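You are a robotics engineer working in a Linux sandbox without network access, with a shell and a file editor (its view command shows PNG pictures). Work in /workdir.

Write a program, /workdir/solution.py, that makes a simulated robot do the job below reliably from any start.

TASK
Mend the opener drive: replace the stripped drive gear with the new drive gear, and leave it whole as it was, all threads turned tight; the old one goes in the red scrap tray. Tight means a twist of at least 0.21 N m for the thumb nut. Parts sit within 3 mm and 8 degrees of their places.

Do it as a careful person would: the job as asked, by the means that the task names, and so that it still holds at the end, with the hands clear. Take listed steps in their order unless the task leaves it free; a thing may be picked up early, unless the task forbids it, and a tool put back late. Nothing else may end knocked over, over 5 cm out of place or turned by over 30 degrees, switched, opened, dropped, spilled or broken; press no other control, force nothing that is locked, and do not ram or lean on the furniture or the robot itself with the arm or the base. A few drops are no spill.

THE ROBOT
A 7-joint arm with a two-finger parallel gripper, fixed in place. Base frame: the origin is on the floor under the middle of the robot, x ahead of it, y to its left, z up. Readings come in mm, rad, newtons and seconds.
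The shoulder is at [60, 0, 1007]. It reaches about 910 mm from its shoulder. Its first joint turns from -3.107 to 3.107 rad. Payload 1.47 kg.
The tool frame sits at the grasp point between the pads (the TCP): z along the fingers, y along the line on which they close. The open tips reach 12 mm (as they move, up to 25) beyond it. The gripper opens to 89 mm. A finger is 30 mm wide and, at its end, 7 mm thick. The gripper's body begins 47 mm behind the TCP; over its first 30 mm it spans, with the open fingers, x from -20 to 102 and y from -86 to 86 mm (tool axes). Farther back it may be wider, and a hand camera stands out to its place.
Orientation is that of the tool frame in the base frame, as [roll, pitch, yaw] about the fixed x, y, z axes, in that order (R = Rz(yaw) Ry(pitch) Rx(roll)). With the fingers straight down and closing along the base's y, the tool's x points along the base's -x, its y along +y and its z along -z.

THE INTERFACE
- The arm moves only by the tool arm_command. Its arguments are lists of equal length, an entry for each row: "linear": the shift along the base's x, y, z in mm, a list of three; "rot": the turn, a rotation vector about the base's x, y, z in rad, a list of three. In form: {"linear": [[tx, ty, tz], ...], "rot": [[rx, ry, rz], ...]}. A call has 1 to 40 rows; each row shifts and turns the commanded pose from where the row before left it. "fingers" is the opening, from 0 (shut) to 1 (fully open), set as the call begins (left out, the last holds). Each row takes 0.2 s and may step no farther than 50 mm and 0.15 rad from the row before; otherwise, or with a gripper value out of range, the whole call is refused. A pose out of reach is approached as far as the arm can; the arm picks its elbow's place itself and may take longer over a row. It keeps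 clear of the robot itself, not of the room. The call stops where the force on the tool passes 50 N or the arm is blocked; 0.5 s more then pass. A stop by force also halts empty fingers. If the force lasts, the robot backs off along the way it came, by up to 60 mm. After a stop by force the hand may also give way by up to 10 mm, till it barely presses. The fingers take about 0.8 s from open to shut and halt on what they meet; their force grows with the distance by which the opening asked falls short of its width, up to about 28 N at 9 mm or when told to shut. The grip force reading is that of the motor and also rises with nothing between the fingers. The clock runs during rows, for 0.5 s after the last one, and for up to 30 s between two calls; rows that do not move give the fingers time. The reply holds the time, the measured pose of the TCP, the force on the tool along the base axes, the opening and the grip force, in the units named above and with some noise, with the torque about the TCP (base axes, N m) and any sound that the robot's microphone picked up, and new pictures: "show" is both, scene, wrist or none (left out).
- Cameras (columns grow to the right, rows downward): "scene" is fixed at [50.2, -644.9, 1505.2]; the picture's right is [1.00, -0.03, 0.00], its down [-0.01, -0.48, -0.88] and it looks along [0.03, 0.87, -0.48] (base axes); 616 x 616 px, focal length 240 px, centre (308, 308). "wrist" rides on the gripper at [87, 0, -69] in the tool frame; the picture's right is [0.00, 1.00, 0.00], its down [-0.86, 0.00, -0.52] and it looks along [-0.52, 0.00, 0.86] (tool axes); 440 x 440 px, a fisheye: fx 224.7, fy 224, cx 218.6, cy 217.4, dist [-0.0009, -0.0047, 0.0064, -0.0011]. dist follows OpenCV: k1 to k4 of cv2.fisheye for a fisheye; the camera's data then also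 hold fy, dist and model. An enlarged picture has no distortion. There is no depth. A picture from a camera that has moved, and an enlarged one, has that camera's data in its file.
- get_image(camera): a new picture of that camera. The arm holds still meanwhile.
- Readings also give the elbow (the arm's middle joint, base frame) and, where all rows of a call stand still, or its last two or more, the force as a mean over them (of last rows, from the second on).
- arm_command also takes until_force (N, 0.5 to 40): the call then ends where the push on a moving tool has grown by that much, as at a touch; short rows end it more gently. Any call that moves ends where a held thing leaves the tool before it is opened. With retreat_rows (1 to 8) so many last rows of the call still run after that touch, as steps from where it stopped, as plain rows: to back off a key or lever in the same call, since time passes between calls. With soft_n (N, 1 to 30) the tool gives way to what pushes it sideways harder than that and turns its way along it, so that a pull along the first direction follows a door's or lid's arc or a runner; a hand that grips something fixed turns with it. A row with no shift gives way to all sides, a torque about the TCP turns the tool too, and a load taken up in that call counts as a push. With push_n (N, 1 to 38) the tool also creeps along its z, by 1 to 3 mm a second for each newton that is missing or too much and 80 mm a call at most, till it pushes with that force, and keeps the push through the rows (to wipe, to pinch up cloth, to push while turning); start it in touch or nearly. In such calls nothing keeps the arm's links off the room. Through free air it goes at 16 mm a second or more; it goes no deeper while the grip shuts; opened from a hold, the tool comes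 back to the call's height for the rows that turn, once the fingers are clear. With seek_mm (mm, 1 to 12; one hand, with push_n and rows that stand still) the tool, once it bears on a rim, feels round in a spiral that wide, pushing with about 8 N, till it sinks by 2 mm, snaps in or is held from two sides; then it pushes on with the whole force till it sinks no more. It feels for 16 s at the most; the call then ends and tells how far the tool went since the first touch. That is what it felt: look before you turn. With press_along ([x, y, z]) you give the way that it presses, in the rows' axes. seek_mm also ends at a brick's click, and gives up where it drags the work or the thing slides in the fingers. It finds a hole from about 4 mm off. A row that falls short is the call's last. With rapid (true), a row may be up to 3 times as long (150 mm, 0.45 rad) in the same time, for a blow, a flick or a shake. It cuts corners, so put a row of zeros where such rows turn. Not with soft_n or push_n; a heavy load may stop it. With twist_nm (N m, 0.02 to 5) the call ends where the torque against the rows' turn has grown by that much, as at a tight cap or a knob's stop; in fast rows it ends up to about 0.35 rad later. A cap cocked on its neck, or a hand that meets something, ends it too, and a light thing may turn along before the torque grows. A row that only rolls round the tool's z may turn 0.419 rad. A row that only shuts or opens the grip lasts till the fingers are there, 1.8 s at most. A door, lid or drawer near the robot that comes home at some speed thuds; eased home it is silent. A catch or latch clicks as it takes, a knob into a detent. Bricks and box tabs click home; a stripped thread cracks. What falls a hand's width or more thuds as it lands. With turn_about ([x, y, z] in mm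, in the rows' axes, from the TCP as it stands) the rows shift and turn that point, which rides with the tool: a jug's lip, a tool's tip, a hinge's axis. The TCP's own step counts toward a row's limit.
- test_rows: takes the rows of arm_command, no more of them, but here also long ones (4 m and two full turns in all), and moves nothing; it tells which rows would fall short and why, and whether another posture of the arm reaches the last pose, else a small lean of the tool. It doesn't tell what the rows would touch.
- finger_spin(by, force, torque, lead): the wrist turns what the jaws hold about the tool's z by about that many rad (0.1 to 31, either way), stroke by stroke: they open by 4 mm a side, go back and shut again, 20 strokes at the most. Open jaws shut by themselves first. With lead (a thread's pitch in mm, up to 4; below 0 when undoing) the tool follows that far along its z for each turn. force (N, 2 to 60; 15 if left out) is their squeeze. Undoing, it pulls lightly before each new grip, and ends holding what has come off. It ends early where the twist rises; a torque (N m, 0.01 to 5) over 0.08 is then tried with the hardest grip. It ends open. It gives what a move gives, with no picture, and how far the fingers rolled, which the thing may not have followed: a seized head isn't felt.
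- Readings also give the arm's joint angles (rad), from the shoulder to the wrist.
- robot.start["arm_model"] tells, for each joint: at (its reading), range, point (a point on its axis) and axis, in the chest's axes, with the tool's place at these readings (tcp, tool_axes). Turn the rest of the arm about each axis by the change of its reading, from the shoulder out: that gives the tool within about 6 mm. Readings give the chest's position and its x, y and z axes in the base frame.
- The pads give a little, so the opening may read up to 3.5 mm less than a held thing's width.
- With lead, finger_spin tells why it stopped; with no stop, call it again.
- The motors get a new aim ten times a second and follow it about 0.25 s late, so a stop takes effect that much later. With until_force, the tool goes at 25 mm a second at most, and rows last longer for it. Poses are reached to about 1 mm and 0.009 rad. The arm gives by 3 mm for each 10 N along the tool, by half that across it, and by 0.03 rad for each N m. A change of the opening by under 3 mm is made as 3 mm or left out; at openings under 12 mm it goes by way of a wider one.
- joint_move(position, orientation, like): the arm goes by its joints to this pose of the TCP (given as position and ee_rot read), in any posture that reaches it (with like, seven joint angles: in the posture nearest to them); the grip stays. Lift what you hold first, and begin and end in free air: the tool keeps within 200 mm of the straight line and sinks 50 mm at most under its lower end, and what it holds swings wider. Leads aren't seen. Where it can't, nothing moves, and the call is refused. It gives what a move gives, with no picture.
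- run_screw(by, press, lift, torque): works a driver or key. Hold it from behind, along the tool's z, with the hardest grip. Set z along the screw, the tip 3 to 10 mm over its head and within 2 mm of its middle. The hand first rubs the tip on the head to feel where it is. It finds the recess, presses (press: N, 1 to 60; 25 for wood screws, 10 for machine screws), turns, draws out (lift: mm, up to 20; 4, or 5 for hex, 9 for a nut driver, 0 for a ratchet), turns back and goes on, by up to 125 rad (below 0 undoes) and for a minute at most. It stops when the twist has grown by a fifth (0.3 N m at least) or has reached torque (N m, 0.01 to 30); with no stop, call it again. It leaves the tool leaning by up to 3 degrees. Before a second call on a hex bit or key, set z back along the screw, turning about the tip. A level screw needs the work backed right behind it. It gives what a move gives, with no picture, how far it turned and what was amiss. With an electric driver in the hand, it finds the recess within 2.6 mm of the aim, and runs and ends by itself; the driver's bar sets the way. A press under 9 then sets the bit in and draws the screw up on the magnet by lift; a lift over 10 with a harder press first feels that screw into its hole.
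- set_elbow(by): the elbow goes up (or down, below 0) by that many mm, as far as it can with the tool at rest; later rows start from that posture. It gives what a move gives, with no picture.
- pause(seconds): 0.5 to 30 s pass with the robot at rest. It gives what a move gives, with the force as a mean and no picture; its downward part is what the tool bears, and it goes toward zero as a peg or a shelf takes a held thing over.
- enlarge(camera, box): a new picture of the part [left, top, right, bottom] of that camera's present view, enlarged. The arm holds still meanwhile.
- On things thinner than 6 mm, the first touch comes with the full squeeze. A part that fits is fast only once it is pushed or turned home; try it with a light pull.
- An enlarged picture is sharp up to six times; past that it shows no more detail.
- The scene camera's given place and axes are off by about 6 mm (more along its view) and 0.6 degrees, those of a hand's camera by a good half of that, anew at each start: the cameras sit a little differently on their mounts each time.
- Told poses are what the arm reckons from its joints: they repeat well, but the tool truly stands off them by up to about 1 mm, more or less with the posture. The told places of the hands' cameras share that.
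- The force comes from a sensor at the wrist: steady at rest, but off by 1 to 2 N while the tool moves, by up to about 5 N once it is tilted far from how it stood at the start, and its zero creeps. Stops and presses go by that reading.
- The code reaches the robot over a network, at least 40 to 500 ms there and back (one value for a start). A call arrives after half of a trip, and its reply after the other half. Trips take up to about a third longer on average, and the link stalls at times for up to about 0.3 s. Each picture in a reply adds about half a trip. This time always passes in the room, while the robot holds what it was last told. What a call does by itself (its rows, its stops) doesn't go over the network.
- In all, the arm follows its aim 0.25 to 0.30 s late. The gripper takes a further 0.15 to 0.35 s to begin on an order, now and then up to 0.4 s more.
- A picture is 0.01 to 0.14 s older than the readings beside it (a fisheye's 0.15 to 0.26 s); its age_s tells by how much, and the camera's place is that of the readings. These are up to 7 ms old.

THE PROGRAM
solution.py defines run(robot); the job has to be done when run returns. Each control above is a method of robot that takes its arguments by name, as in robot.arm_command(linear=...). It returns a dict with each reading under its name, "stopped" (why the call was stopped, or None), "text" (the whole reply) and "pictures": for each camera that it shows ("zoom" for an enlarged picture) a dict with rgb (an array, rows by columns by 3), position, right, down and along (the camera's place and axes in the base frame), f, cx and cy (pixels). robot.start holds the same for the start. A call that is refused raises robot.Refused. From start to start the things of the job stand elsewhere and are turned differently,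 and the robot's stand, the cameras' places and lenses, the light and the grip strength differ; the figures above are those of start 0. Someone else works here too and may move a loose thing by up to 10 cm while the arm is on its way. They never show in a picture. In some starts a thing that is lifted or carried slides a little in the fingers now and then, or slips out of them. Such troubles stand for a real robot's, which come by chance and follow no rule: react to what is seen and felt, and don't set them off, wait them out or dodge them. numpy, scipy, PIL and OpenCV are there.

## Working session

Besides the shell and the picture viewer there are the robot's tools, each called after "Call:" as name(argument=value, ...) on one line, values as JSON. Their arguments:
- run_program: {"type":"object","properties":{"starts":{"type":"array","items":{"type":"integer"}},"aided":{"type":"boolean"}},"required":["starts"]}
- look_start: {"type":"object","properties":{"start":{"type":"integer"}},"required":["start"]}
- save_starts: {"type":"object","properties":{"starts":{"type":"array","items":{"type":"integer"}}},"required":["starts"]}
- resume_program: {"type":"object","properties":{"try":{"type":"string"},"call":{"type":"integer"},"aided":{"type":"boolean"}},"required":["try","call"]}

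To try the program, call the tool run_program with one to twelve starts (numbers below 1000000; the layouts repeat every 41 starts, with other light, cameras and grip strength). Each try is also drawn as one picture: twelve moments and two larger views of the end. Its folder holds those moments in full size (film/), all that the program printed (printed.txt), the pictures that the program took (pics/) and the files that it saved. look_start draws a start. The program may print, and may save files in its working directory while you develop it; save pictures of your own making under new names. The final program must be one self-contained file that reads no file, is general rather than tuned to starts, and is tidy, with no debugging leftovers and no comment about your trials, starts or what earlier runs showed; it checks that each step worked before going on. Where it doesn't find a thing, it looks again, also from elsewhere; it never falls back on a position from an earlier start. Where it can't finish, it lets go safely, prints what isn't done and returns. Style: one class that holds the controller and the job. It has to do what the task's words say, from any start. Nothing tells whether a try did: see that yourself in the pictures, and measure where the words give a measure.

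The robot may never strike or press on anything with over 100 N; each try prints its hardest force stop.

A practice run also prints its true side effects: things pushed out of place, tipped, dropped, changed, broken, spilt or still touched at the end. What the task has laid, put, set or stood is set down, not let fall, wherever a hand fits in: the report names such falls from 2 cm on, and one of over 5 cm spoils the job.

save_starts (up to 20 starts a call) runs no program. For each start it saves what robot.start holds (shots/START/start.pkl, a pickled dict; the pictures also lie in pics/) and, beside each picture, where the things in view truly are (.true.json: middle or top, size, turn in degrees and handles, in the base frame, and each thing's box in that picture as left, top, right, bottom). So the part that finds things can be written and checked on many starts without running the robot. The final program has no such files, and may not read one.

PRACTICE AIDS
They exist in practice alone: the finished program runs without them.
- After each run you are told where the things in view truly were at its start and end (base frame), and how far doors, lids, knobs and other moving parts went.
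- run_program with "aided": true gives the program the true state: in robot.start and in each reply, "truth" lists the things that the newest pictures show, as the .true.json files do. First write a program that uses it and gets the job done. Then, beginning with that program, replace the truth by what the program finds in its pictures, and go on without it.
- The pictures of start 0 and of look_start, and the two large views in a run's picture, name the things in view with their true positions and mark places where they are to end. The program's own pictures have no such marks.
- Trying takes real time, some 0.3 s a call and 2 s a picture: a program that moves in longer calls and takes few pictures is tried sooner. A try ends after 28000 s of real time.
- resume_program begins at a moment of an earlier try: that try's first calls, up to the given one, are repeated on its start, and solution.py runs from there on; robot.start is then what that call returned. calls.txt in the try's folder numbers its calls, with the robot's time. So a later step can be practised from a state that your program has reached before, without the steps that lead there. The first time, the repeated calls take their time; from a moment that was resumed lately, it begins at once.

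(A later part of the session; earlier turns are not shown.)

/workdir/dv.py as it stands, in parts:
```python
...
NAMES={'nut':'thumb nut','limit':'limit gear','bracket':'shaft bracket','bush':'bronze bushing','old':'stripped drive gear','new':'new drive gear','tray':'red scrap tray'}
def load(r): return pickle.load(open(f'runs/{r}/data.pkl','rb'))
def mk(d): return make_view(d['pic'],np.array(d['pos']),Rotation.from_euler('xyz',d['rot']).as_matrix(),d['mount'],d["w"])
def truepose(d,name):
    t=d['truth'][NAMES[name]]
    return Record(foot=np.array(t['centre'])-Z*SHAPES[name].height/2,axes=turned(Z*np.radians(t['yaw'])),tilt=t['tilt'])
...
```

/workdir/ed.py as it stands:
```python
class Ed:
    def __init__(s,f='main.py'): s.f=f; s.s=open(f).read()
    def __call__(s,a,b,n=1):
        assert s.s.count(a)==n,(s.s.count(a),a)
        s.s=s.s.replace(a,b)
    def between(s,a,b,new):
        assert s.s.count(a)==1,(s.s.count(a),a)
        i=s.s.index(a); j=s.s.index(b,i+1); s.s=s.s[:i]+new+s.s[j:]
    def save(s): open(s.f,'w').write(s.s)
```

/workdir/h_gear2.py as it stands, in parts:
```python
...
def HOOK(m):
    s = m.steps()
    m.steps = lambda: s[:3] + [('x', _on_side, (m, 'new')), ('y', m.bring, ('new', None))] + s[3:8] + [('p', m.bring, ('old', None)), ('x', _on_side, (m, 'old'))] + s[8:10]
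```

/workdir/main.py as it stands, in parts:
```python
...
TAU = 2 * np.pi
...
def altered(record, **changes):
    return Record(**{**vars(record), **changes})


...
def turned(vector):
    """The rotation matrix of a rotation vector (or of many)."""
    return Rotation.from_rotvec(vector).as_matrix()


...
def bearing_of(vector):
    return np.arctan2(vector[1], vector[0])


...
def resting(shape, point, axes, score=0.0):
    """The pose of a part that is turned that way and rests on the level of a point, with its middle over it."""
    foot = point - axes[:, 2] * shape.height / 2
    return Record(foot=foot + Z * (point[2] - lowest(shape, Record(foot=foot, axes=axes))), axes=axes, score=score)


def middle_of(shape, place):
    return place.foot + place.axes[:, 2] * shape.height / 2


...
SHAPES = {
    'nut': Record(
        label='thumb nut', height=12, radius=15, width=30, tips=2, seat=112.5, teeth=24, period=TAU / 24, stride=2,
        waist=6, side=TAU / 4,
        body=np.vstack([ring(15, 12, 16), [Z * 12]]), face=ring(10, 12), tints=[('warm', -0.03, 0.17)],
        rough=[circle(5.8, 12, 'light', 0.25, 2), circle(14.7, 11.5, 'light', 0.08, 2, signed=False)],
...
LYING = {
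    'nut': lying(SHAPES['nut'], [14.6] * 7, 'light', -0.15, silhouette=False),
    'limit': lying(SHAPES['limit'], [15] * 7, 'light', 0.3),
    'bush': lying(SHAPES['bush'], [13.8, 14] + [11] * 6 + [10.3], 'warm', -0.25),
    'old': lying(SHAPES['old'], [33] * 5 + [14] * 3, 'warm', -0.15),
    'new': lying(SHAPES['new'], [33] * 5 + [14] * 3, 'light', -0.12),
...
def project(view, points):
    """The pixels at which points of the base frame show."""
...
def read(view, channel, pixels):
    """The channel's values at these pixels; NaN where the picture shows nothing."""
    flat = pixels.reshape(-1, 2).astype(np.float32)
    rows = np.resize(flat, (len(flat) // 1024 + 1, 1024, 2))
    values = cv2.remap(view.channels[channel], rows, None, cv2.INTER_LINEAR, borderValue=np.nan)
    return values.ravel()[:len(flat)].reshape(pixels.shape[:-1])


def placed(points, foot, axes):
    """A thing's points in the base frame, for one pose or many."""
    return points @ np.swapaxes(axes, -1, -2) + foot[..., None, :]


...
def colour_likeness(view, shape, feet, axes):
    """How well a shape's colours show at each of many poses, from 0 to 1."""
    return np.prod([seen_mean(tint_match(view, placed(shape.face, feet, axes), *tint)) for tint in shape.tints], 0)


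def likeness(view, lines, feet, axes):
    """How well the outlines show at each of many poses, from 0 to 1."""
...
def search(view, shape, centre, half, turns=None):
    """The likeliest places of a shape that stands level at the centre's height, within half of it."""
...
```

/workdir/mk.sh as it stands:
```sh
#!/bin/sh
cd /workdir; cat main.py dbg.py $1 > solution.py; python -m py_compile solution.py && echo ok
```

View /workdir/a.png

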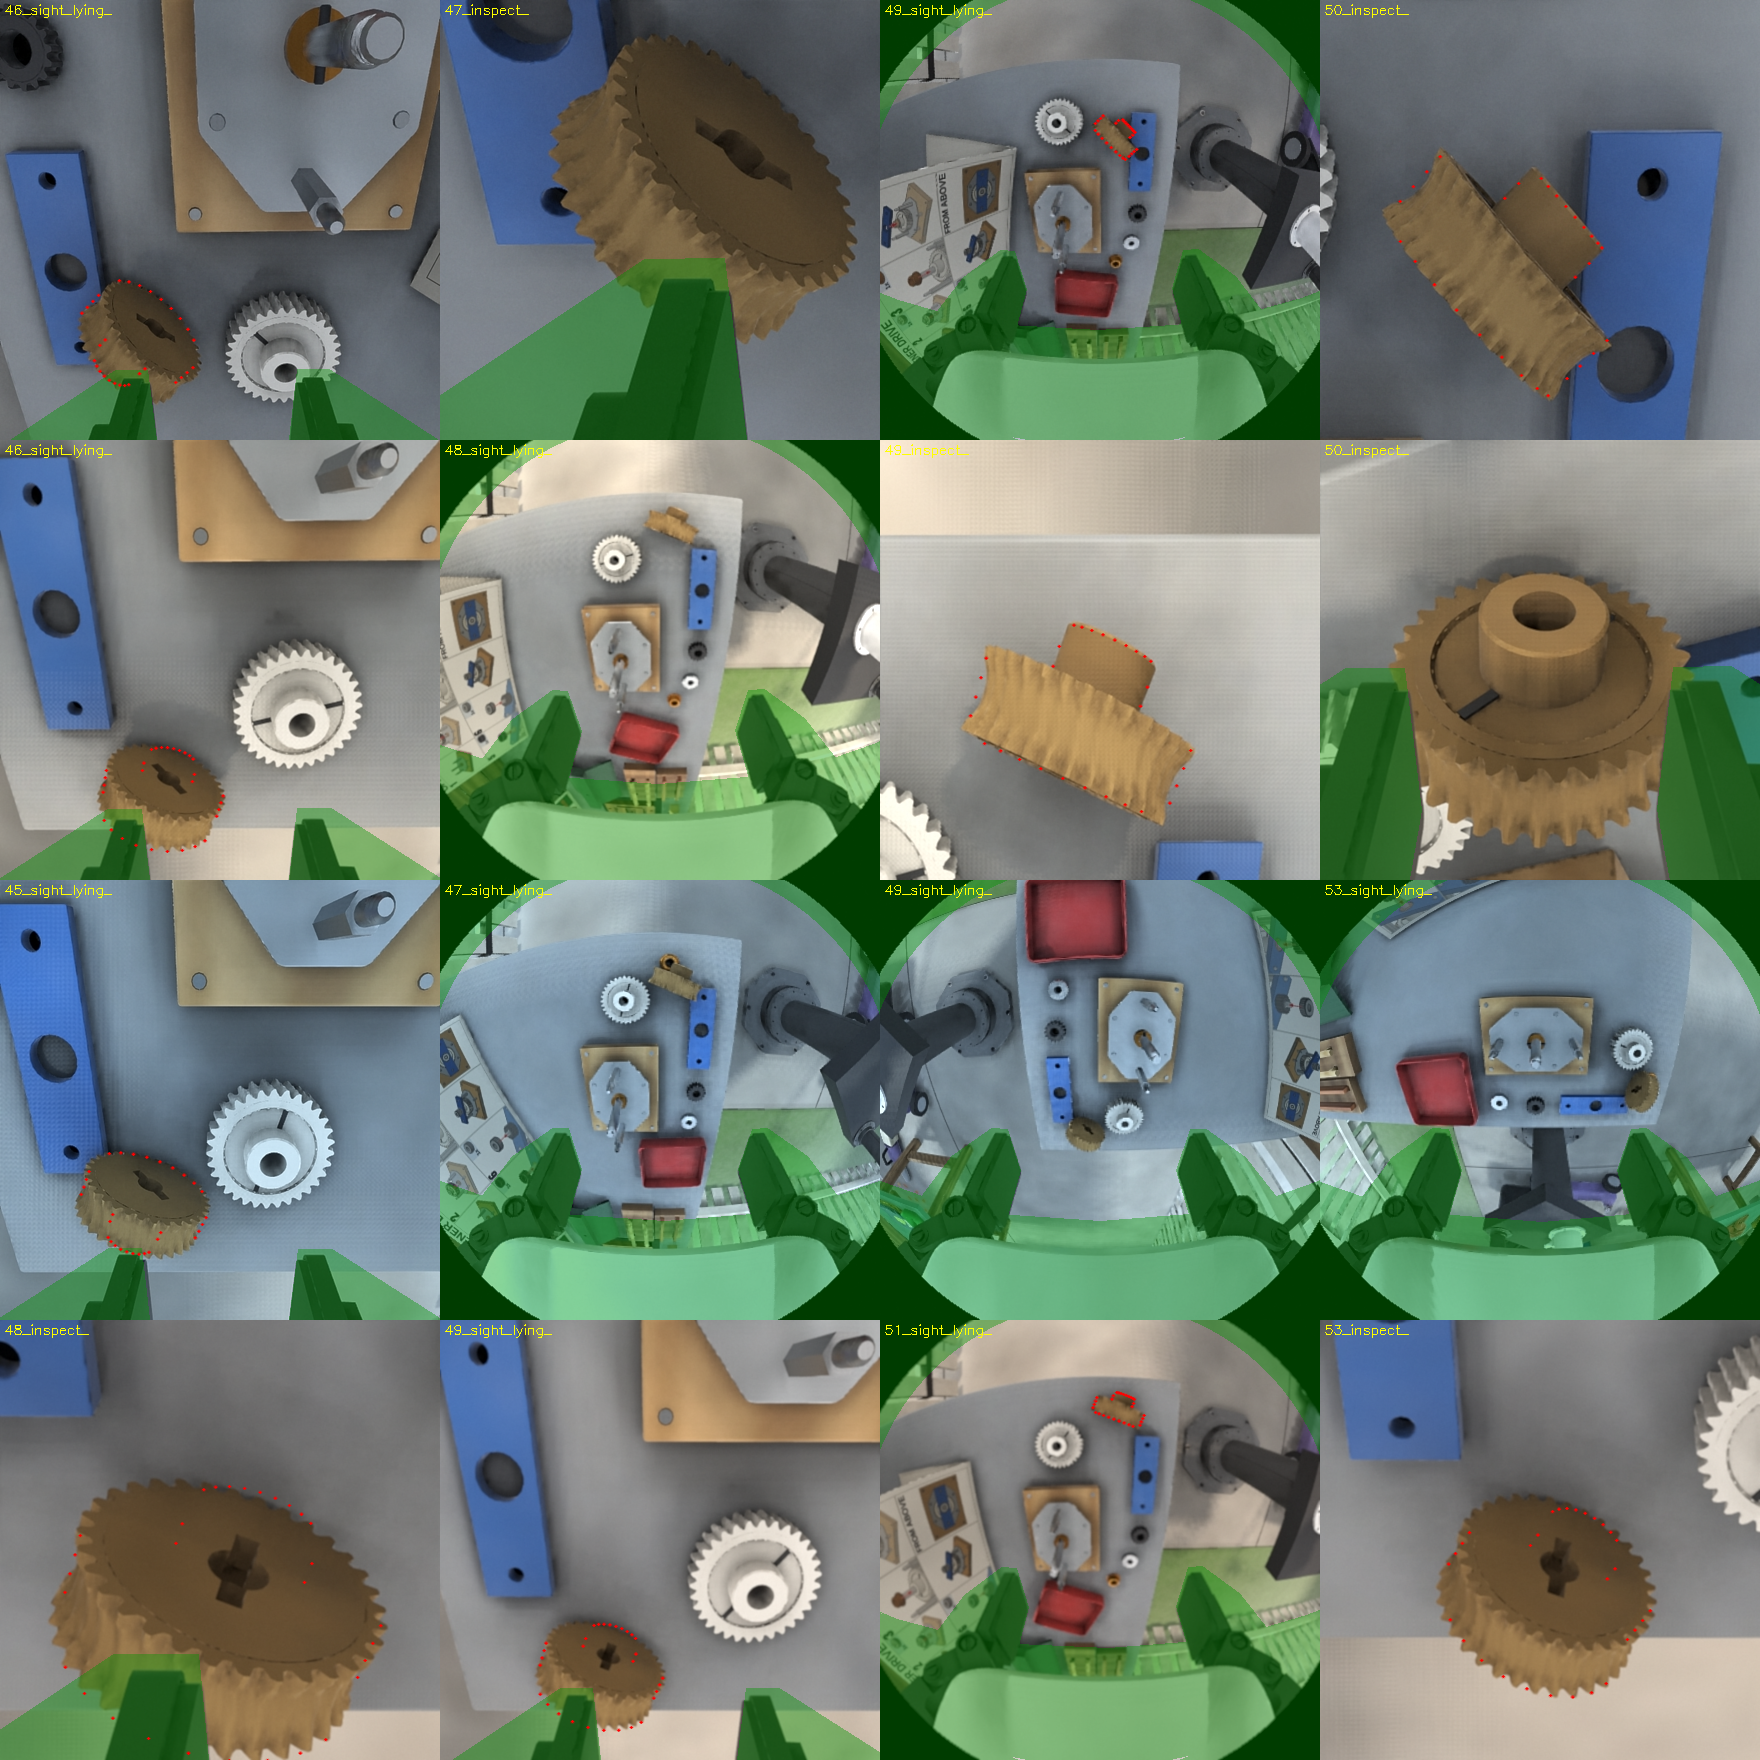

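```bash
cd /workdir && cat > z4.py <<'E'
from dv import *
import glob
def sl(view,name,centre,half):
    shape=SHAPES[name]
    stride, step = (2.5, TAU / 24) if half > 20 else (0.7, TAU / 72)
    middle = middle_of(shape, resting(shape, centre, turned(Y * shape.side)))
    turns = turned(np.outer(np.arange(0, TAU, step), Z)) @ turned(Y * (shape.side - TAU / 4))
    return [resting(shape, np.append(f.foot[:2],centre[2]), f.axes @ turned(Y * TAU / 4), f.score) for f in search(view, altered(LYING[name], stride=stride), middle, half, turns)]
for r in ('041_start138','041_start141','041_start142','041_start143'):
    D=load(r); n=0; seen=set()
    for k,d in enumerate(D):
        t=d['truth'].get(NAMES['old'])
        if not t or not 80<t['tilt']<100 or d['held']: continue
        v=mk(d); q=project(v,np.array(t['centre']))
        key=(tuple(np.round(np.array(d['pos'])/10)),d['pic'].get('model'),d['stack'][-1])
        if not (0<q.min() and q.max()<v.lens['rgb'].shape[0]) or key in seen or d['stack'][-1]=='sight': continue
        seen.add(key)
        c=np.append(t['centre'][:2],d['origin'][2])
        f=sl(v,'old',c,12)
        ray=np.array(t['centre'])-v.eye
        print(r,d['tag'],d['stack'][-2],t['yaw'],'slant %.0f'%np.degrees(np.arctan2(np.hypot(*ray[:2]),-ray[2])),[(np.round(middle_of(SHAPES['old'],p)-t['centre']),round(np.degrees(bearing_of(p.axes[:,2]))),round(float(p.score),2)) for p in f])
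print()
out=[]
for p in sorted(glob.glob('runs/03[2-5]_*/data.pkl')):
    r=p.split('/')[1]; D=load(r)
    for d in D:
        if 'scrap' in d['stack'] and d['stack'][-1]=='inspect' and not d['held'] and d['truth'][NAMES['old']]['centre'][2]<765:
            tp=truepose(d,'old'); v=mk(d)
            out.append((round(float(colour_likeness(v,SHAPES['old'],tp.foot,tp.axes)),2),round(float(likeness(v,SHAPES['old'].rough,tp.foot,tp.axes)),2),r,[round(float(np.nanmean(read(v,ch,project(v,placed(SHAPES['old'].face,tp.foot,tp.axes))))),2) for ch in ('warm','red')]))
for o in sorted(out)[:8]: print(o)
print(len(out), np.percentile([o[3][0] for o in out],[0,10,50,90,100]),np.percentile([o[3][1] for o in out],[0,10,50,90,100]))
E
python z4.py
```

```text
041_start138 46_sight_lying_ locate -46.0 slant 35 [(array([-2.,  1.,  1.]), -135, 0.62)]
041_start138 47_inspect_ sight_lying -46.0 slant 35 [(array([-2., -0.,  1.]), -135, 0.65)]
041_start138 49_sight_lying_ locate -46.0 slant 10 [(array([-1., -0.,  1.]), -135, 0.7)]
041_start138 50_inspect_ sight_lying -46.0 slant 10 [(array([-2.,  1.,  1.]), -135, 0.89)]
041_start138 51_inspect_ approach -46.0 slant 43 [(array([-0., -0.,  1.]), -120, 0.45)]
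041_start138 53_sight_lying_ locate -46.0 slant 27 [(array([-0., -0.,  1.]), -135, 0.64)]
041_start138 54_inspect_ sight_lying -46.0 slant 27 [(array([-1.,  1.,  1.]), -135, 0.63)]
041_start138 58_inspect_ approach -46.0 slant 30 [(array([-1., -0.,  1.]), -135, 0.52)]
041_start138 65_inspect_ approach -46.0 slant 43 [(array([ 1., -1.,  1.]), -120, 0.44)]
041_start138 81_sight_lying_ locate -46.0 slant 27 [(array([-1., -0.,  1.]), -135, 0.64)]
041_start138 82_inspect_ sight_lying -46.0 slant 27 [(array([-1., -0.,  1.]), -135, 0.64)]
041_start141 46_sight_lying_ locate -22.0 slant 36 [(array([ 3., 11.,  0.]), 75, 0.51)]
041_start141 48_sight_lying_ locate -22.0 slant 5 [(array([-0.,  1.,  0.]), -110, 0.61)]
041_start141 49_inspect_ sight_lying -22.0 slant 5 [(array([-1.,  1.,  0.]), -110, 0.81)]
041_start141 50_inspect_ approach -22.0 slant 43 [(array([ 1., -0.,  0.]), -95, 0.55)]
041_start141 52_sight_lying_ locate -22.0 slant 27 [(array([-0., -0.,  0.]), -115, 0.7)]
041_start141 53_inspect_ sight_lying -22.0 slant 27 [(array([-0., -0.,  0.]), -115, 0.7)]
041_start141 57_inspect_ sight -22.0 slant 44 [(array([ 4., 12.,  0.]), 65, 0.48)]
041_start141 62_sight_lying_ locate -22.0 slant 44 [(array([-2., -2.,  0.]), -120, 0.33)]
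041_start141 69_inspect_ sight -22.0 slant 43 [(array([ 4., 12.,  0.]), 70, 0.47)]
041_start141 70_sight_lying_ locate -22.0 slant 43 [(array([-2., -1.,  0.]), -105, 0.35)]
041_start141 72_sight_lying_ locate -22.0 slant 18 [(array([-0.,  1.,  0.]), -110, 0.64)]
041_start141 73_inspect_ sight_lying -22.0 slant 18 [(array([-2.,  1.,  0.]), -110, 0.81)]
041_start141 75_inspect_ sight -22.0 slant 45 [(array([ 7., 12.,  0.]), 60, 0.4)]
041_start141 80_sight_lying_ locate -22.0 slant 45 [(array([ 7., 12.,  0.]), 55, 0.33)]
041_start141 82_sight_lying_ locate -22.0 slant 20 [(array([-1.,  1.,  0.]), -115, 0.52)]
041_start141 86_inspect_ sight -22.0 slant 59 [(array([-11.,  -8.,   0.]), -135, 0.25)]
041_start141 89_sight_lying_ locate -22.0 slant 59 [(array([ 6., 12.,  0.]), 50, 0.18)]
041_start142 45_sight_lying_ locate 23.0 slant 33 [(array([ 1., -0.,  1.]), -70, 0.36)]
041_start142 47_sight_lying_ locate 23.0 slant 5 [(array([1., 1., 1.]), -70, 0.35)]
041_start142 49_sight_lying_ locate 23.0 slant 41 [(array([-6., 12.,  1.]), 100, 0.25)]
041_start142 53_sight_lying_ locate 23.0 slant 40 [(array([1., 2., 1.]), -65, 0.25)]
041_start142 55_sight_lying_ locate 23.0 slant 19 [(array([1., 1., 1.]), -65, 0.4)]
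041_start142 57_sight_lying_ locate 23.0 slant 43 [(array([1., 1., 1.]), -65, 0.23)]
041_start142 59_sight_lying_ locate 23.0 slant 16 [(array([-1.,  1.,  1.]), -70, 0.39)]
041_start142 61_sight_lying_ locate 23.0 slant 56 [(array([-0., -2.,  1.]), -80, 0.15)]
041_start143 48_inspect_ sight 157.0 slant 36 [(array([ 5., 11.,  0.]), 70, 0.49)]
041_start143 49_sight_lying_ locate 157.0 slant 36 [(array([ 4., 11.,  0.]), 70, 0.51)]
041_start143 51_sight_lying_ locate 157.0 slant 6 [(array([-1.,  1.,  0.]), -110, 0.57)]
041_start143 53_inspect_ sight 157.0 slant 43 [(array([ 6., 12.,  0.]), 60, 0.46)]
041_start143 54_sight_lying_ locate 157.0 slant 43 [(array([-2., -1.,  0.]), -115, 0.33)]
041_start143 59_inspect_ sight 157.0 slant 43 [(array([ 3., 11.,  0.]), 70, 0.53)]
041_start143 60_sight_lying_ locate 157.0 slant 43 [(array([ 3., 12.,  0.]), 75, 0.33)]
041_start143 62_sight_lying_ locate 157.0 slant 20 [(array([-1.,  1.,  0.]), -110, 0.53)]
041_start143 64_inspect_ sight 157.0 slant 45 [(array([ 6., 12.,  0.]), 65, 0.48)]
041_start143 67_sight_lying_ locate 157.0 slant 45 [(array([ 6., 12.,  0.]), 55, 0.32)]
041_start143 69_sight_lying_ locate 157.0 slant 20 [(array([-0.,  1.,  0.]), -115, 0.48)]
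041_start143 75_inspect_ sight 157.0 slant 58 [(array([-8., -2.,  0.]), -135, 0.28)]
041_start143 76_sight_lying_ locate 157.0 slant 58 [(array([-8.,  5.,  0.]), -150, 0.15)]

(0.77, 0.98, '035_start128', [0.18, 0.05])
(0.78, 1.0, '032_start93', [0.18, 0.04])
(0.78, 1.0, '033_start99', [0.18, 0.05])
(0.79, 0.99, '035_start135', [0.18, 0.06])
(0.81, 0.98, '035_start133', [0.19, 0.05])
(0.85, 1.0, '032_start82', [0.2, 0.06])
(0.85, 1.0, '035_start132', [0.2, 0.06])
(0.89, 0.99, '034_start107', [0.21, 0.06])
46 [0.18 0.2  0.23 0.28 0.3 ] [0.04 0.06 0.08 0.1  0.11]
```

```bash
cd /workdir && cat > z5.py <<'E'
from dv import *
import glob, collections
S=collections.defaultdict(list)
for p in sorted(glob.glob('runs/0[34]*_*/data.pkl')+glob.glob('runs/028_*/data.pkl')):
    r=p.split('/')[1]
    try: D=load(r)
    except Exception as e: continue
    for d in D:
        if d['held'] or not d['stack'] or d['stack'][-1] not in ('inspect','sight'): continue
        v=None
        for name in SHAPES:
            t=d['truth'].get(NAMES[name])
            if not t or t['tilt']>3 or name in d['mounted'] or name not in d['places']: continue
            tp=truepose(d,name)
            if np.linalg.norm(tp.foot-d['places'][name].foot)>5: continue
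            v=v or mk(d)
            q=project(v,placed(SHAPES[name].face,tp.foot,tp.axes))
            w=read(v,'warm',q)
            if np.isfinite(w).mean()<0.9: continue
            S[name].append((float(colour_likeness(v,SHAPES[name],tp.foot,tp.axes)),np.nanmedian(w),np.nanmedian(read(v,'red',q)),np.nanmedian(read(v,'light',q)),r,d['tag']))
pickle.dump(dict(S),open('tints.pkl','wb'))
for n,L in S.items():
    A=np.array([l[:4] for l in L]); P=[0,1,5,50,95,99,100]
    print(n,len(L),SHAPES[n].tints)
    for j,c in enumerate(('like','warm','red','light')): print('   ',c,np.percentile(A[:,j],P))
    print('   worst',[(round(l[0],2),l[4],l[5]) for l in sorted(L)[:4]])
E
python z5.py
```

```text
new 342 [('warm', 0.0, 0.17)]
    like [0.92 0.97 1.   1.   1.   1.   1.  ]
    warm [-0.1  -0.09 -0.06 -0.    0.04  0.05  0.07]
    red [-0.06 -0.06 -0.04 -0.    0.02  0.02  0.04]
    light [5.12 5.19 5.25 5.45 5.59 5.6  5.6 ]
   worst [(0.92, '030_start19', '74_sight_'), (0.92, '030_start19', '121_sight_'), (0.97, '041_start142', '60_sight_'), (0.97, '041_start142', '48_sight_')]
nut 593 [('warm', -0.03, 0.17)]
    like [0.68 0.9  0.99 1.   1.   1.   1.  ]
    warm [-0.12 -0.11 -0.1  -0.03  0.    0.02  0.04]
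    red [-0.07 -0.06 -0.05 -0.02  0.    0.01  0.02]
    light [4.9  4.99 5.07 5.42 5.59 5.6  5.6 ]
   worst [(0.68, '033_start95', '94_inspect_'), (0.68, '033_start95', '71_inspect_'), (0.68, '033_start95', '123_inspect_'), (0.82, '033_start95', '104_inspect_')]
bush 320 [('warm', 0.55, 0.27), ('red', 0.2, 0.17)]
    like [0.04 0.05 0.54 0.97 1.   1.   1.  ]
    warm [0.07 0.16 0.26 0.41 0.47 0.5  0.51]
    red [0.   0.03 0.07 0.14 0.17 0.18 0.19]
    light [4.28 4.42 4.56 4.94 5.28 5.37 5.47]
   worst [(0.04, '041_start142', '52_sight_'), (0.04, '041_start142', '60_sight_'), (0.05, '041_start142', '58_sight_'), (0.05, '041_start142', '44_sight_')]
tray 239 [('red', 0.55, 0.3)]
    like [0.66 0.7  0.74 0.95 0.98 0.99 0.99]
    warm [0.28 0.28 0.3  0.37 0.42 0.42 0.44]
    red [0.32 0.32 0.33 0.37 0.4  0.41 0.42]
    light [4.22 4.27 4.32 4.54 4.76 4.86 4.99]
   worst [(0.66, '035_start133', '27_sight_'), (0.67, '035_start133', '26_sight_'), (0.69, '033_start102', '47_sight_'), (0.7, '033_start96', '26_sight_')]
old 181 [('warm', 0.36, 0.22), ('red', 0.1, 0.13)]
    like [0.65 0.71 0.77 0.96 1.   1.   1.  ]
    warm [0.16 0.17 0.18 0.23 0.29 0.3  0.3 ]
    red [0.03 0.04 0.05 0.08 0.11 0.11 0.11]
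    light [4.74 4.74 4.8  4.96 5.21 5.29 5.33]
   worst [(0.65, '041_start142', '41_sight_'), (0.65, '041_start142', '42_inspect_'), (0.72, '028_start59', '26_sight_'), (0.74, '028_start59', '27_sight_')]
bracket 239 [('warm', -0.45, 0.28)]
    like [0.75 0.8  0.86 1.   1.   1.   1.  ]
    warm [-0.46 -0.46 -0.44 -0.38 -0.31 -0.23 -0.22]
    red [-0.24 -0.24 -0.22 -0.19 -0.14 -0.1  -0.09]
    light [4.69 4.7  4.78 5.01 5.27 5.3  5.31]
   worst [(0.75, '041_start138', '45_sight_'), (0.79, '032_start91', '28_sight_'), (0.8, '041_start138', '98_sight_'), (0.81, '041_start138', '87_sight_')]
limit 297 [('warm', -0.03, 0.17)]
    like [0.05 0.65 0.68 1.   1.   1.   1.  ]
    warm [-0.14 -0.13 -0.11 -0.05  0.    0.04  0.25]
    red [-0.08 -0.07 -0.05 -0.02  0.01  0.03  0.08]
    light [4.21 4.23 4.26 4.48 4.75 4.83 4.91]
   worst [(0.05, '039_start138', '2_inspect_'), (0.65, '036_start138', '52_inspect_'), (0.65, '036_start138', '40_inspect_'), (0.65, '036_start138', '45_inspect_')]
```

```bash
cd /workdir && cat > z6.py <<'E'
from dv import *
import collections
S=pickle.load(open('tints.pkl','rb'))
R=collections.defaultdict(list)
for l in S['bush']: R[l[4]].append(l)
rows=sorted((np.median([l[1] for l in L]),r,np.round([l[1] for l in L],2),np.round([l[0] for l in L],2),[l[5][:9] for l in L]) for r,L in R.items())
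for x in rows[:9]: print(round(x[0],2),x[1],x[2][:8],x[3][:8],x[4][:8])
E
python z6.py; grep -h "search scrap tray" runs/03[2-5]*/log.txt | sed -E 's/.*search scrap tray \(P\([^)]*sc ([0-9.]+)\).*/\1/' | sort -n | head -20 | tr '\n' ' '; echo;  grep -h "search scrap tray" runs/03[2-5]*/log.txt | grep -oE "\), P\([^)]*sc [0-9.]+" | awk '{print $NF}' | sort -rn | head -10 | tr '\n' ' '
```

```text
0.17 041_start142 [0.36 0.17 0.3  0.17 0.16 0.28 0.17 0.16] [0.84 0.05 0.41 0.06 0.04 0.4  0.06 0.05] ['41_sight_', '44_sight_', '46_sight_', '48_sight_', '52_sight_', '54_sight_', '56_sight_', '58_sight_']
0.24 034_start112 [0.27 0.22 0.21 0.3 ] [0.6  0.64 0.64 0.7 ] ['28_sight_', '34_sight_', '35_inspec', '36_inspec']
0.27 041_start138 [0.41 0.41 0.27 0.26 0.24 0.26 0.27 0.25] [0.94 0.97 0.54 0.5  0.48 0.53 0.55 0.48] ['39_sight_', '42_sight_', '48_sight_', '55_sight_', '62_sight_', '69_sight_', '76_sight_', '83_sight_']
0.34 035_start134 [0.32 0.29 0.44 0.44 0.34] [0.72 0.7  0.98 0.97 0.73] ['22_sight_', '25_sight_', '34_sight_', '35_inspec', '36_inspec']
0.34 033_start97 [0.29 0.4  0.39 0.26] [0.67 0.96 0.84 0.64] ['29_sight_', '35_sight_', '36_inspec', '37_inspec']
0.35 028_start30 [0.34 0.34 0.35 0.35] [0.72 0.75 0.77 0.76] ['28_sight_', '34_sight_', '35_inspec', '36_inspec']
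0.36 035_start127 [0.34 0.38 0.38 0.33] [0.74 0.89 0.93 0.73] ['29_sight_', '35_sight_', '36_inspec', '37_inspec']
0.37 032_start88 [0.07 0.41 0.44 0.34] [0.64 0.98 0.99 0.76] ['30_sight_', '36_sight_', '37_inspec', '41_inspec']
0.38 036_start139 [0.38] [0.92] ['23_sight_']
      ~ search scrap tray ()       ~ search scrap tray ()       ~ search scrap tray ()       ~ search scrap tray ()       ~ search scrap tray ()       ~ search scrap tray ()       ~ search scrap tray ()       ~ search scrap tray ()       ~ search scrap tray ()       ~ search scrap tray ()       ~ search scrap tray ()       ~ search scrap tray ()       ~ search scrap tray ()       ~ search scrap tray ()       ~ search scrap tray ()       ~ search scrap tray ()       ~ search scrap tray ()       ~ search scrap tray ()       ~ search scrap tray ()       ~ search scrap tray () 
0.29 0.27 0.26 0.25 0.25 0.25 0.25 0.24 0.24 0.24 
```

```bash
cd /workdir && grep -h "search scrap tray (P" runs/03[2-5]*/log.txt | sed -E 's/.*search scrap tray \(P\([^)]*sc ([0-9.]+)\).*/\1/' | sort -n | head -30 | tr '\n' ' '; echo; cat > z7.py <<'E'
from dv import *
import glob,sys
variants={'cur':SHAPES['tray'],'a':altered(SHAPES['tray'],tints=[('red',0.45,0.25)])}
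res={k:[] for k in variants}
for p in sorted(glob.glob('runs/03[2-5]_*/data.pkl'))+sorted(glob.glob('runs/041_*/data.pkl')):
    r=p.split('/')[1]; D=load(r)
    log=open(f'runs/{r}/log.txt').read()
    for k in re.findall(r'> sight \(tray[^\n]*\n\s*(?:\. [^\n]*\n\s*)*\* view (\d+)',log):
        d=D[int(k)]; v=mk(d); t=d['truth'].get(NAMES['tray'])
        if not t: continue
        c=np.append(t['centre'][:2],d['origin'][2])
        for key,sh in variants.items():
            f=search(v,sh,c+[1,2,0],40)
            res[key].append((round(float(f[0].score),2) if f else 0, round(float(np.linalg.norm((f[0].foot-c)[:2])),1) if f else -1,r,k))
for key,L in res.items():
    print(key,len(L),np.percentile([l[0] for l in L],[0,5,25,50,100]),np.percentile([l[1] for l in L if l[0]>0.6],[50,90,100]),sorted(L)[:8])
E
python z7.py
```

```text
0.00 0.01 0.01 0.01 0.08 0.16 0.18 0.20 0.23 0.25 0.25 0.25 0.25 0.27 0.29 0.32 0.33 0.35 0.37 0.38 0.39 0.41 0.41 0.41 0.42 0.43 0.43 0.48 0.51 0.52 
cur 167 [0.43 0.59 0.81 0.89 0.96] [ 2.2  4.5 22. ] [(0.43, 18.0, '033_start104', '13'), (0.47, 2.2, '035_start127', '13'), (0.52, 8.1, '032_start86', '13'), (0.55, 3.2, '035_start128', '13'), (0.55, 18.0, '034_start108', '13'), (0.57, 27.7, '033_start99', '13'), (0.58, 2.2, '033_start102', '13'), (0.58, 3.2, '032_start87', '13')]
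a 167 [0.46 0.62 0.86 0.95 0.97] [ 2.2  4.5 22. ] [(0.46, 2.2, '033_start104', '13'), (0.51, 2.2, '035_start127', '13'), (0.55, 8.1, '032_start86', '13'), (0.57, 18.0, '034_start108', '13'), (0.6, 2.2, '033_start102', '13'), (0.6, 2.2, '041_start143', '13'), (0.6, 3.2, '035_start128', '13'), (0.6, 27.7, '033_start99', '13')]
```

```bash
cd /workdir && python - <<'E'
from ed import Ed
rep=Ed()
rep("[('warm', 0.36, 0.22), ('red', 0.1, 0.13)]","[('warm', 0.3, 0.19), ('red', 0.1, 0.13)]")
rep("tints=[('red', 0.55, 0.3)]","tints=[('red', 0.45, 0.25)]")
rep('''    """The likeliest poses of a round part that lies on its side with bare bench round most of it."""
''','''    """The likeliest poses of a round part that lies on its side. All but the stripped gear, whose size and colour
    tell it, need bare bench round most of them."""
''')
rep("""        if np.isfinite(around).any() and np.mean(np.abs(around - np.nanmedian(around)) < 0.15) > 0.5:
""","""        bare = np.isfinite(around).any() and np.mean(np.abs(around - np.nanmedian(around)) < 0.15) > 0.5
        if bare or name == 'old':
""")
rep.save()
E
awk 'length>120' main.py
sed -i "s/s\[:3\] + \[('x', _on_side, (m, 'new')), ('y', m.bring, ('new', None))\] + s\[3:8\]/s[:8]/" h_gear2.py; tail -2 h_gear2.py; ./mk.sh h_gear2.py
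```

```text
    s = m.steps()
    m.steps = lambda: s[:8] + [('p', m.bring, ('old', None)), ('x', _on_side, (m, 'old'))] + s[8:10]
ok
```

Call:
run_program(starts=[138,141,142,143], aided=true)

```text
start 138: the program ran to its end; ended at 698 s after 410 calls; force stops 0; side effects: none; picture: runs/042_start138/film.png
truly, at the start (base frame, mm): new drive gear middle [539.0, -145.0, 758.0], turned 8.0 degrees; shaft bracket middle [650.0, -40.0, 830.0], turned -90.0 degrees; limit gear middle [650.0, -40.0, 844.0], turned -90.0 degrees; thumb nut middle [650.0, -40.0, 858.0], turned -90.0 degrees; stripped drive gear middle [650.0, -40.0, 804.0], turned -90.0 degrees; scrap top [627.0, 168.0, 744.0], turned -98.0 degrees
truly, at the end (base frame, mm): new drive gear middle [650.0, -39.0, 804.0], turned -89.0 degrees; bronze bushing middle [575.0, 72.0, 747.0], turned -90.0 degrees; shaft bracket middle [525.0, -19.0, 745.0], turned -90.0 degrees; limit gear middle [588.0, -215.0, 748.0], turned -90.0 degrees; thumb nut middle [518.0, 86.0, 746.0], turned 105.0 degrees; stripped drive gear middle [625.0, 170.0, 762.0], turned 157.0 degrees; scrap top [627.0, 168.0, 744.0], turned -98.0 degrees; red scrap tray middle [627.0, 168.0, 755.0], turned -98.0 degrees; leaflet middle [870.0, 20.0, 873.0], turned -105.0 degrees
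The drive is mended and the stripped gear is in the scrap tray.
END t 698.4 calls 410 views 64

start 141: the program ran to its end; ended at 508 s after 340 calls; force stops 0; side effects: none; picture: runs/042_start141/film.png
truly, at the start (base frame, mm): new drive gear middle [558.0, -92.0, 758.0], turned -54.0 degrees; shaft bracket middle [600.0, 60.0, 830.0], turned -90.0 degrees; limit gear middle [600.0, 60.0, 844.0], turned -90.0 degrees; thumb nut middle [600.0, 60.0, 858.0], turned -90.0 degrees; stripped drive gear middle [600.0, 60.0, 804.0], turned -90.0 degrees; scrap top [578.0, 289.0, 744.0], turned -111.0 degrees; red scrap tray middle [578.0, 289.0, 755.0], turned -111.0 degrees; seed fence middle [484.0, 525.0, 763.0], turned -90.0 degrees; feeder perch middle [573.0, 525.0, 771.0], turned -90.0 degrees; seed fence middle [526.0, 525.0, 763.0], turned -90.0 degrees
truly, at the end (base frame, mm): new drive gear middle [600.0, 60.0, 804.0], turned -89.0 degrees; bronze bushing middle [531.0, 180.0, 747.0], turned -90.0 degrees; shaft bracket middle [476.0, -23.0, 745.0], turned -90.0 degrees; limit gear middle [476.0, 81.0, 748.0], turned -89.0 degrees; thumb nut middle [490.0, 137.0, 746.0], turned -74.0 degrees; stripped drive gear middle [577.0, 290.0, 762.0], turned -100.0 degrees; scrap top [578.0, 289.0, 744.0], turned -111.0 degrees; red scrap tray middle [578.0, 289.0, 755.0], turned -111.0 degrees
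The drive is mended and the stripped gear is in the scrap tray.
END t 508.2 calls 340 views 50

start 142: the program ran to its end; ended at 500 s after 290 calls; force stops 0; side effects: none; picture: runs/042_start142/film.png
truly, at the start (base frame, mm): new drive gear middle [553.0, 450.0, 758.0], turned -59.0 degrees; shaft bracket middle [453.0, 537.0, 830.0], turned -45.0 degrees; limit gear middle [453.0, 537.0, 844.0], turned -45.0 degrees; thumb nut middle [453.0, 537.0, 858.0], turned -45.0 degrees; stripped drive gear middle [453.0, 537.0, 804.0], turned -45.0 degrees; scrap top [267.0, 595.0, 744.0], turned -43.0 degrees
truly, at the end (base frame, mm): new drive gear middle [553.0, 450.0, 758.0], turned -59.0 degrees; bronze bushing middle [533.0, 372.0, 747.0], turned -45.0 degrees; shaft bracket middle [440.0, 376.0, 745.0], turned -45.0 degrees; limit gear middle [364.0, 450.0, 748.0], turned -45.0 degrees; thumb nut middle [325.0, 500.0, 746.0], turned 143.0 degrees; stripped drive gear middle [503.0, 380.0, 774.0], turned -157.0 degrees; scrap top [267.0, 595.0, 744.0], turned -43.0 degrees; red scrap tray middle [267.0, 595.0, 755.0], turned -43.0 degrees
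Stopped: the stripped drive gear was not found. Not done: scrap the stripped gear, fit the new drive gear.
END t 499.5 calls 290 views 48

start 143: the program ran to its end; ended at 614 s after 369 calls; force stops 0; side effects: none; picture: runs/042_start143/film.png
truly, at the start (base frame, mm): new drive gear middle [601.0, 22.0, 758.0], turned 42.0 degrees; shaft bracket middle [700.0, 60.0, 830.0], turned -90.0 degrees; limit gear middle [700.0, 60.0, 844.0], turned -90.0 degrees; thumb nut middle [700.0, 60.0, 858.0], turned -90.0 degrees; stripped drive gear middle [700.0, 60.0, 804.0], turned -90.0 degrees; scrap top [711.0, 256.0, 744.0], turned -112.0 degrees
truly, at the end (base frame, mm): new drive gear middle [700.0, 61.0, 804.0], turned -90.0 degrees; bronze bushing middle [631.0, 180.0, 747.0], turned -90.0 degrees; shaft bracket middle [555.0, -93.0, 745.0], turned -90.0 degrees; limit gear middle [555.0, 88.0, 748.0], turned -90.0 degrees; thumb nut middle [590.0, 138.0, 746.0], turned 101.0 degrees; stripped drive gear middle [709.0, 254.0, 762.0], turned 98.0 degrees; scrap top [711.0, 256.0, 744.0], turned -112.0 degrees; red scrap tray middle [711.0, 256.0, 755.0], turned -112.0 degrees; leaflet middle [954.0, 134.0, 873.0], turned -91.0 degrees
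The drive is mended and the stripped gear is in the scrap tray.
END t 613.6 calls 369 views 57
```

```bash
cd /workdir && cp main.py main_v11.py && ./mk.sh
```

```text
ok
```

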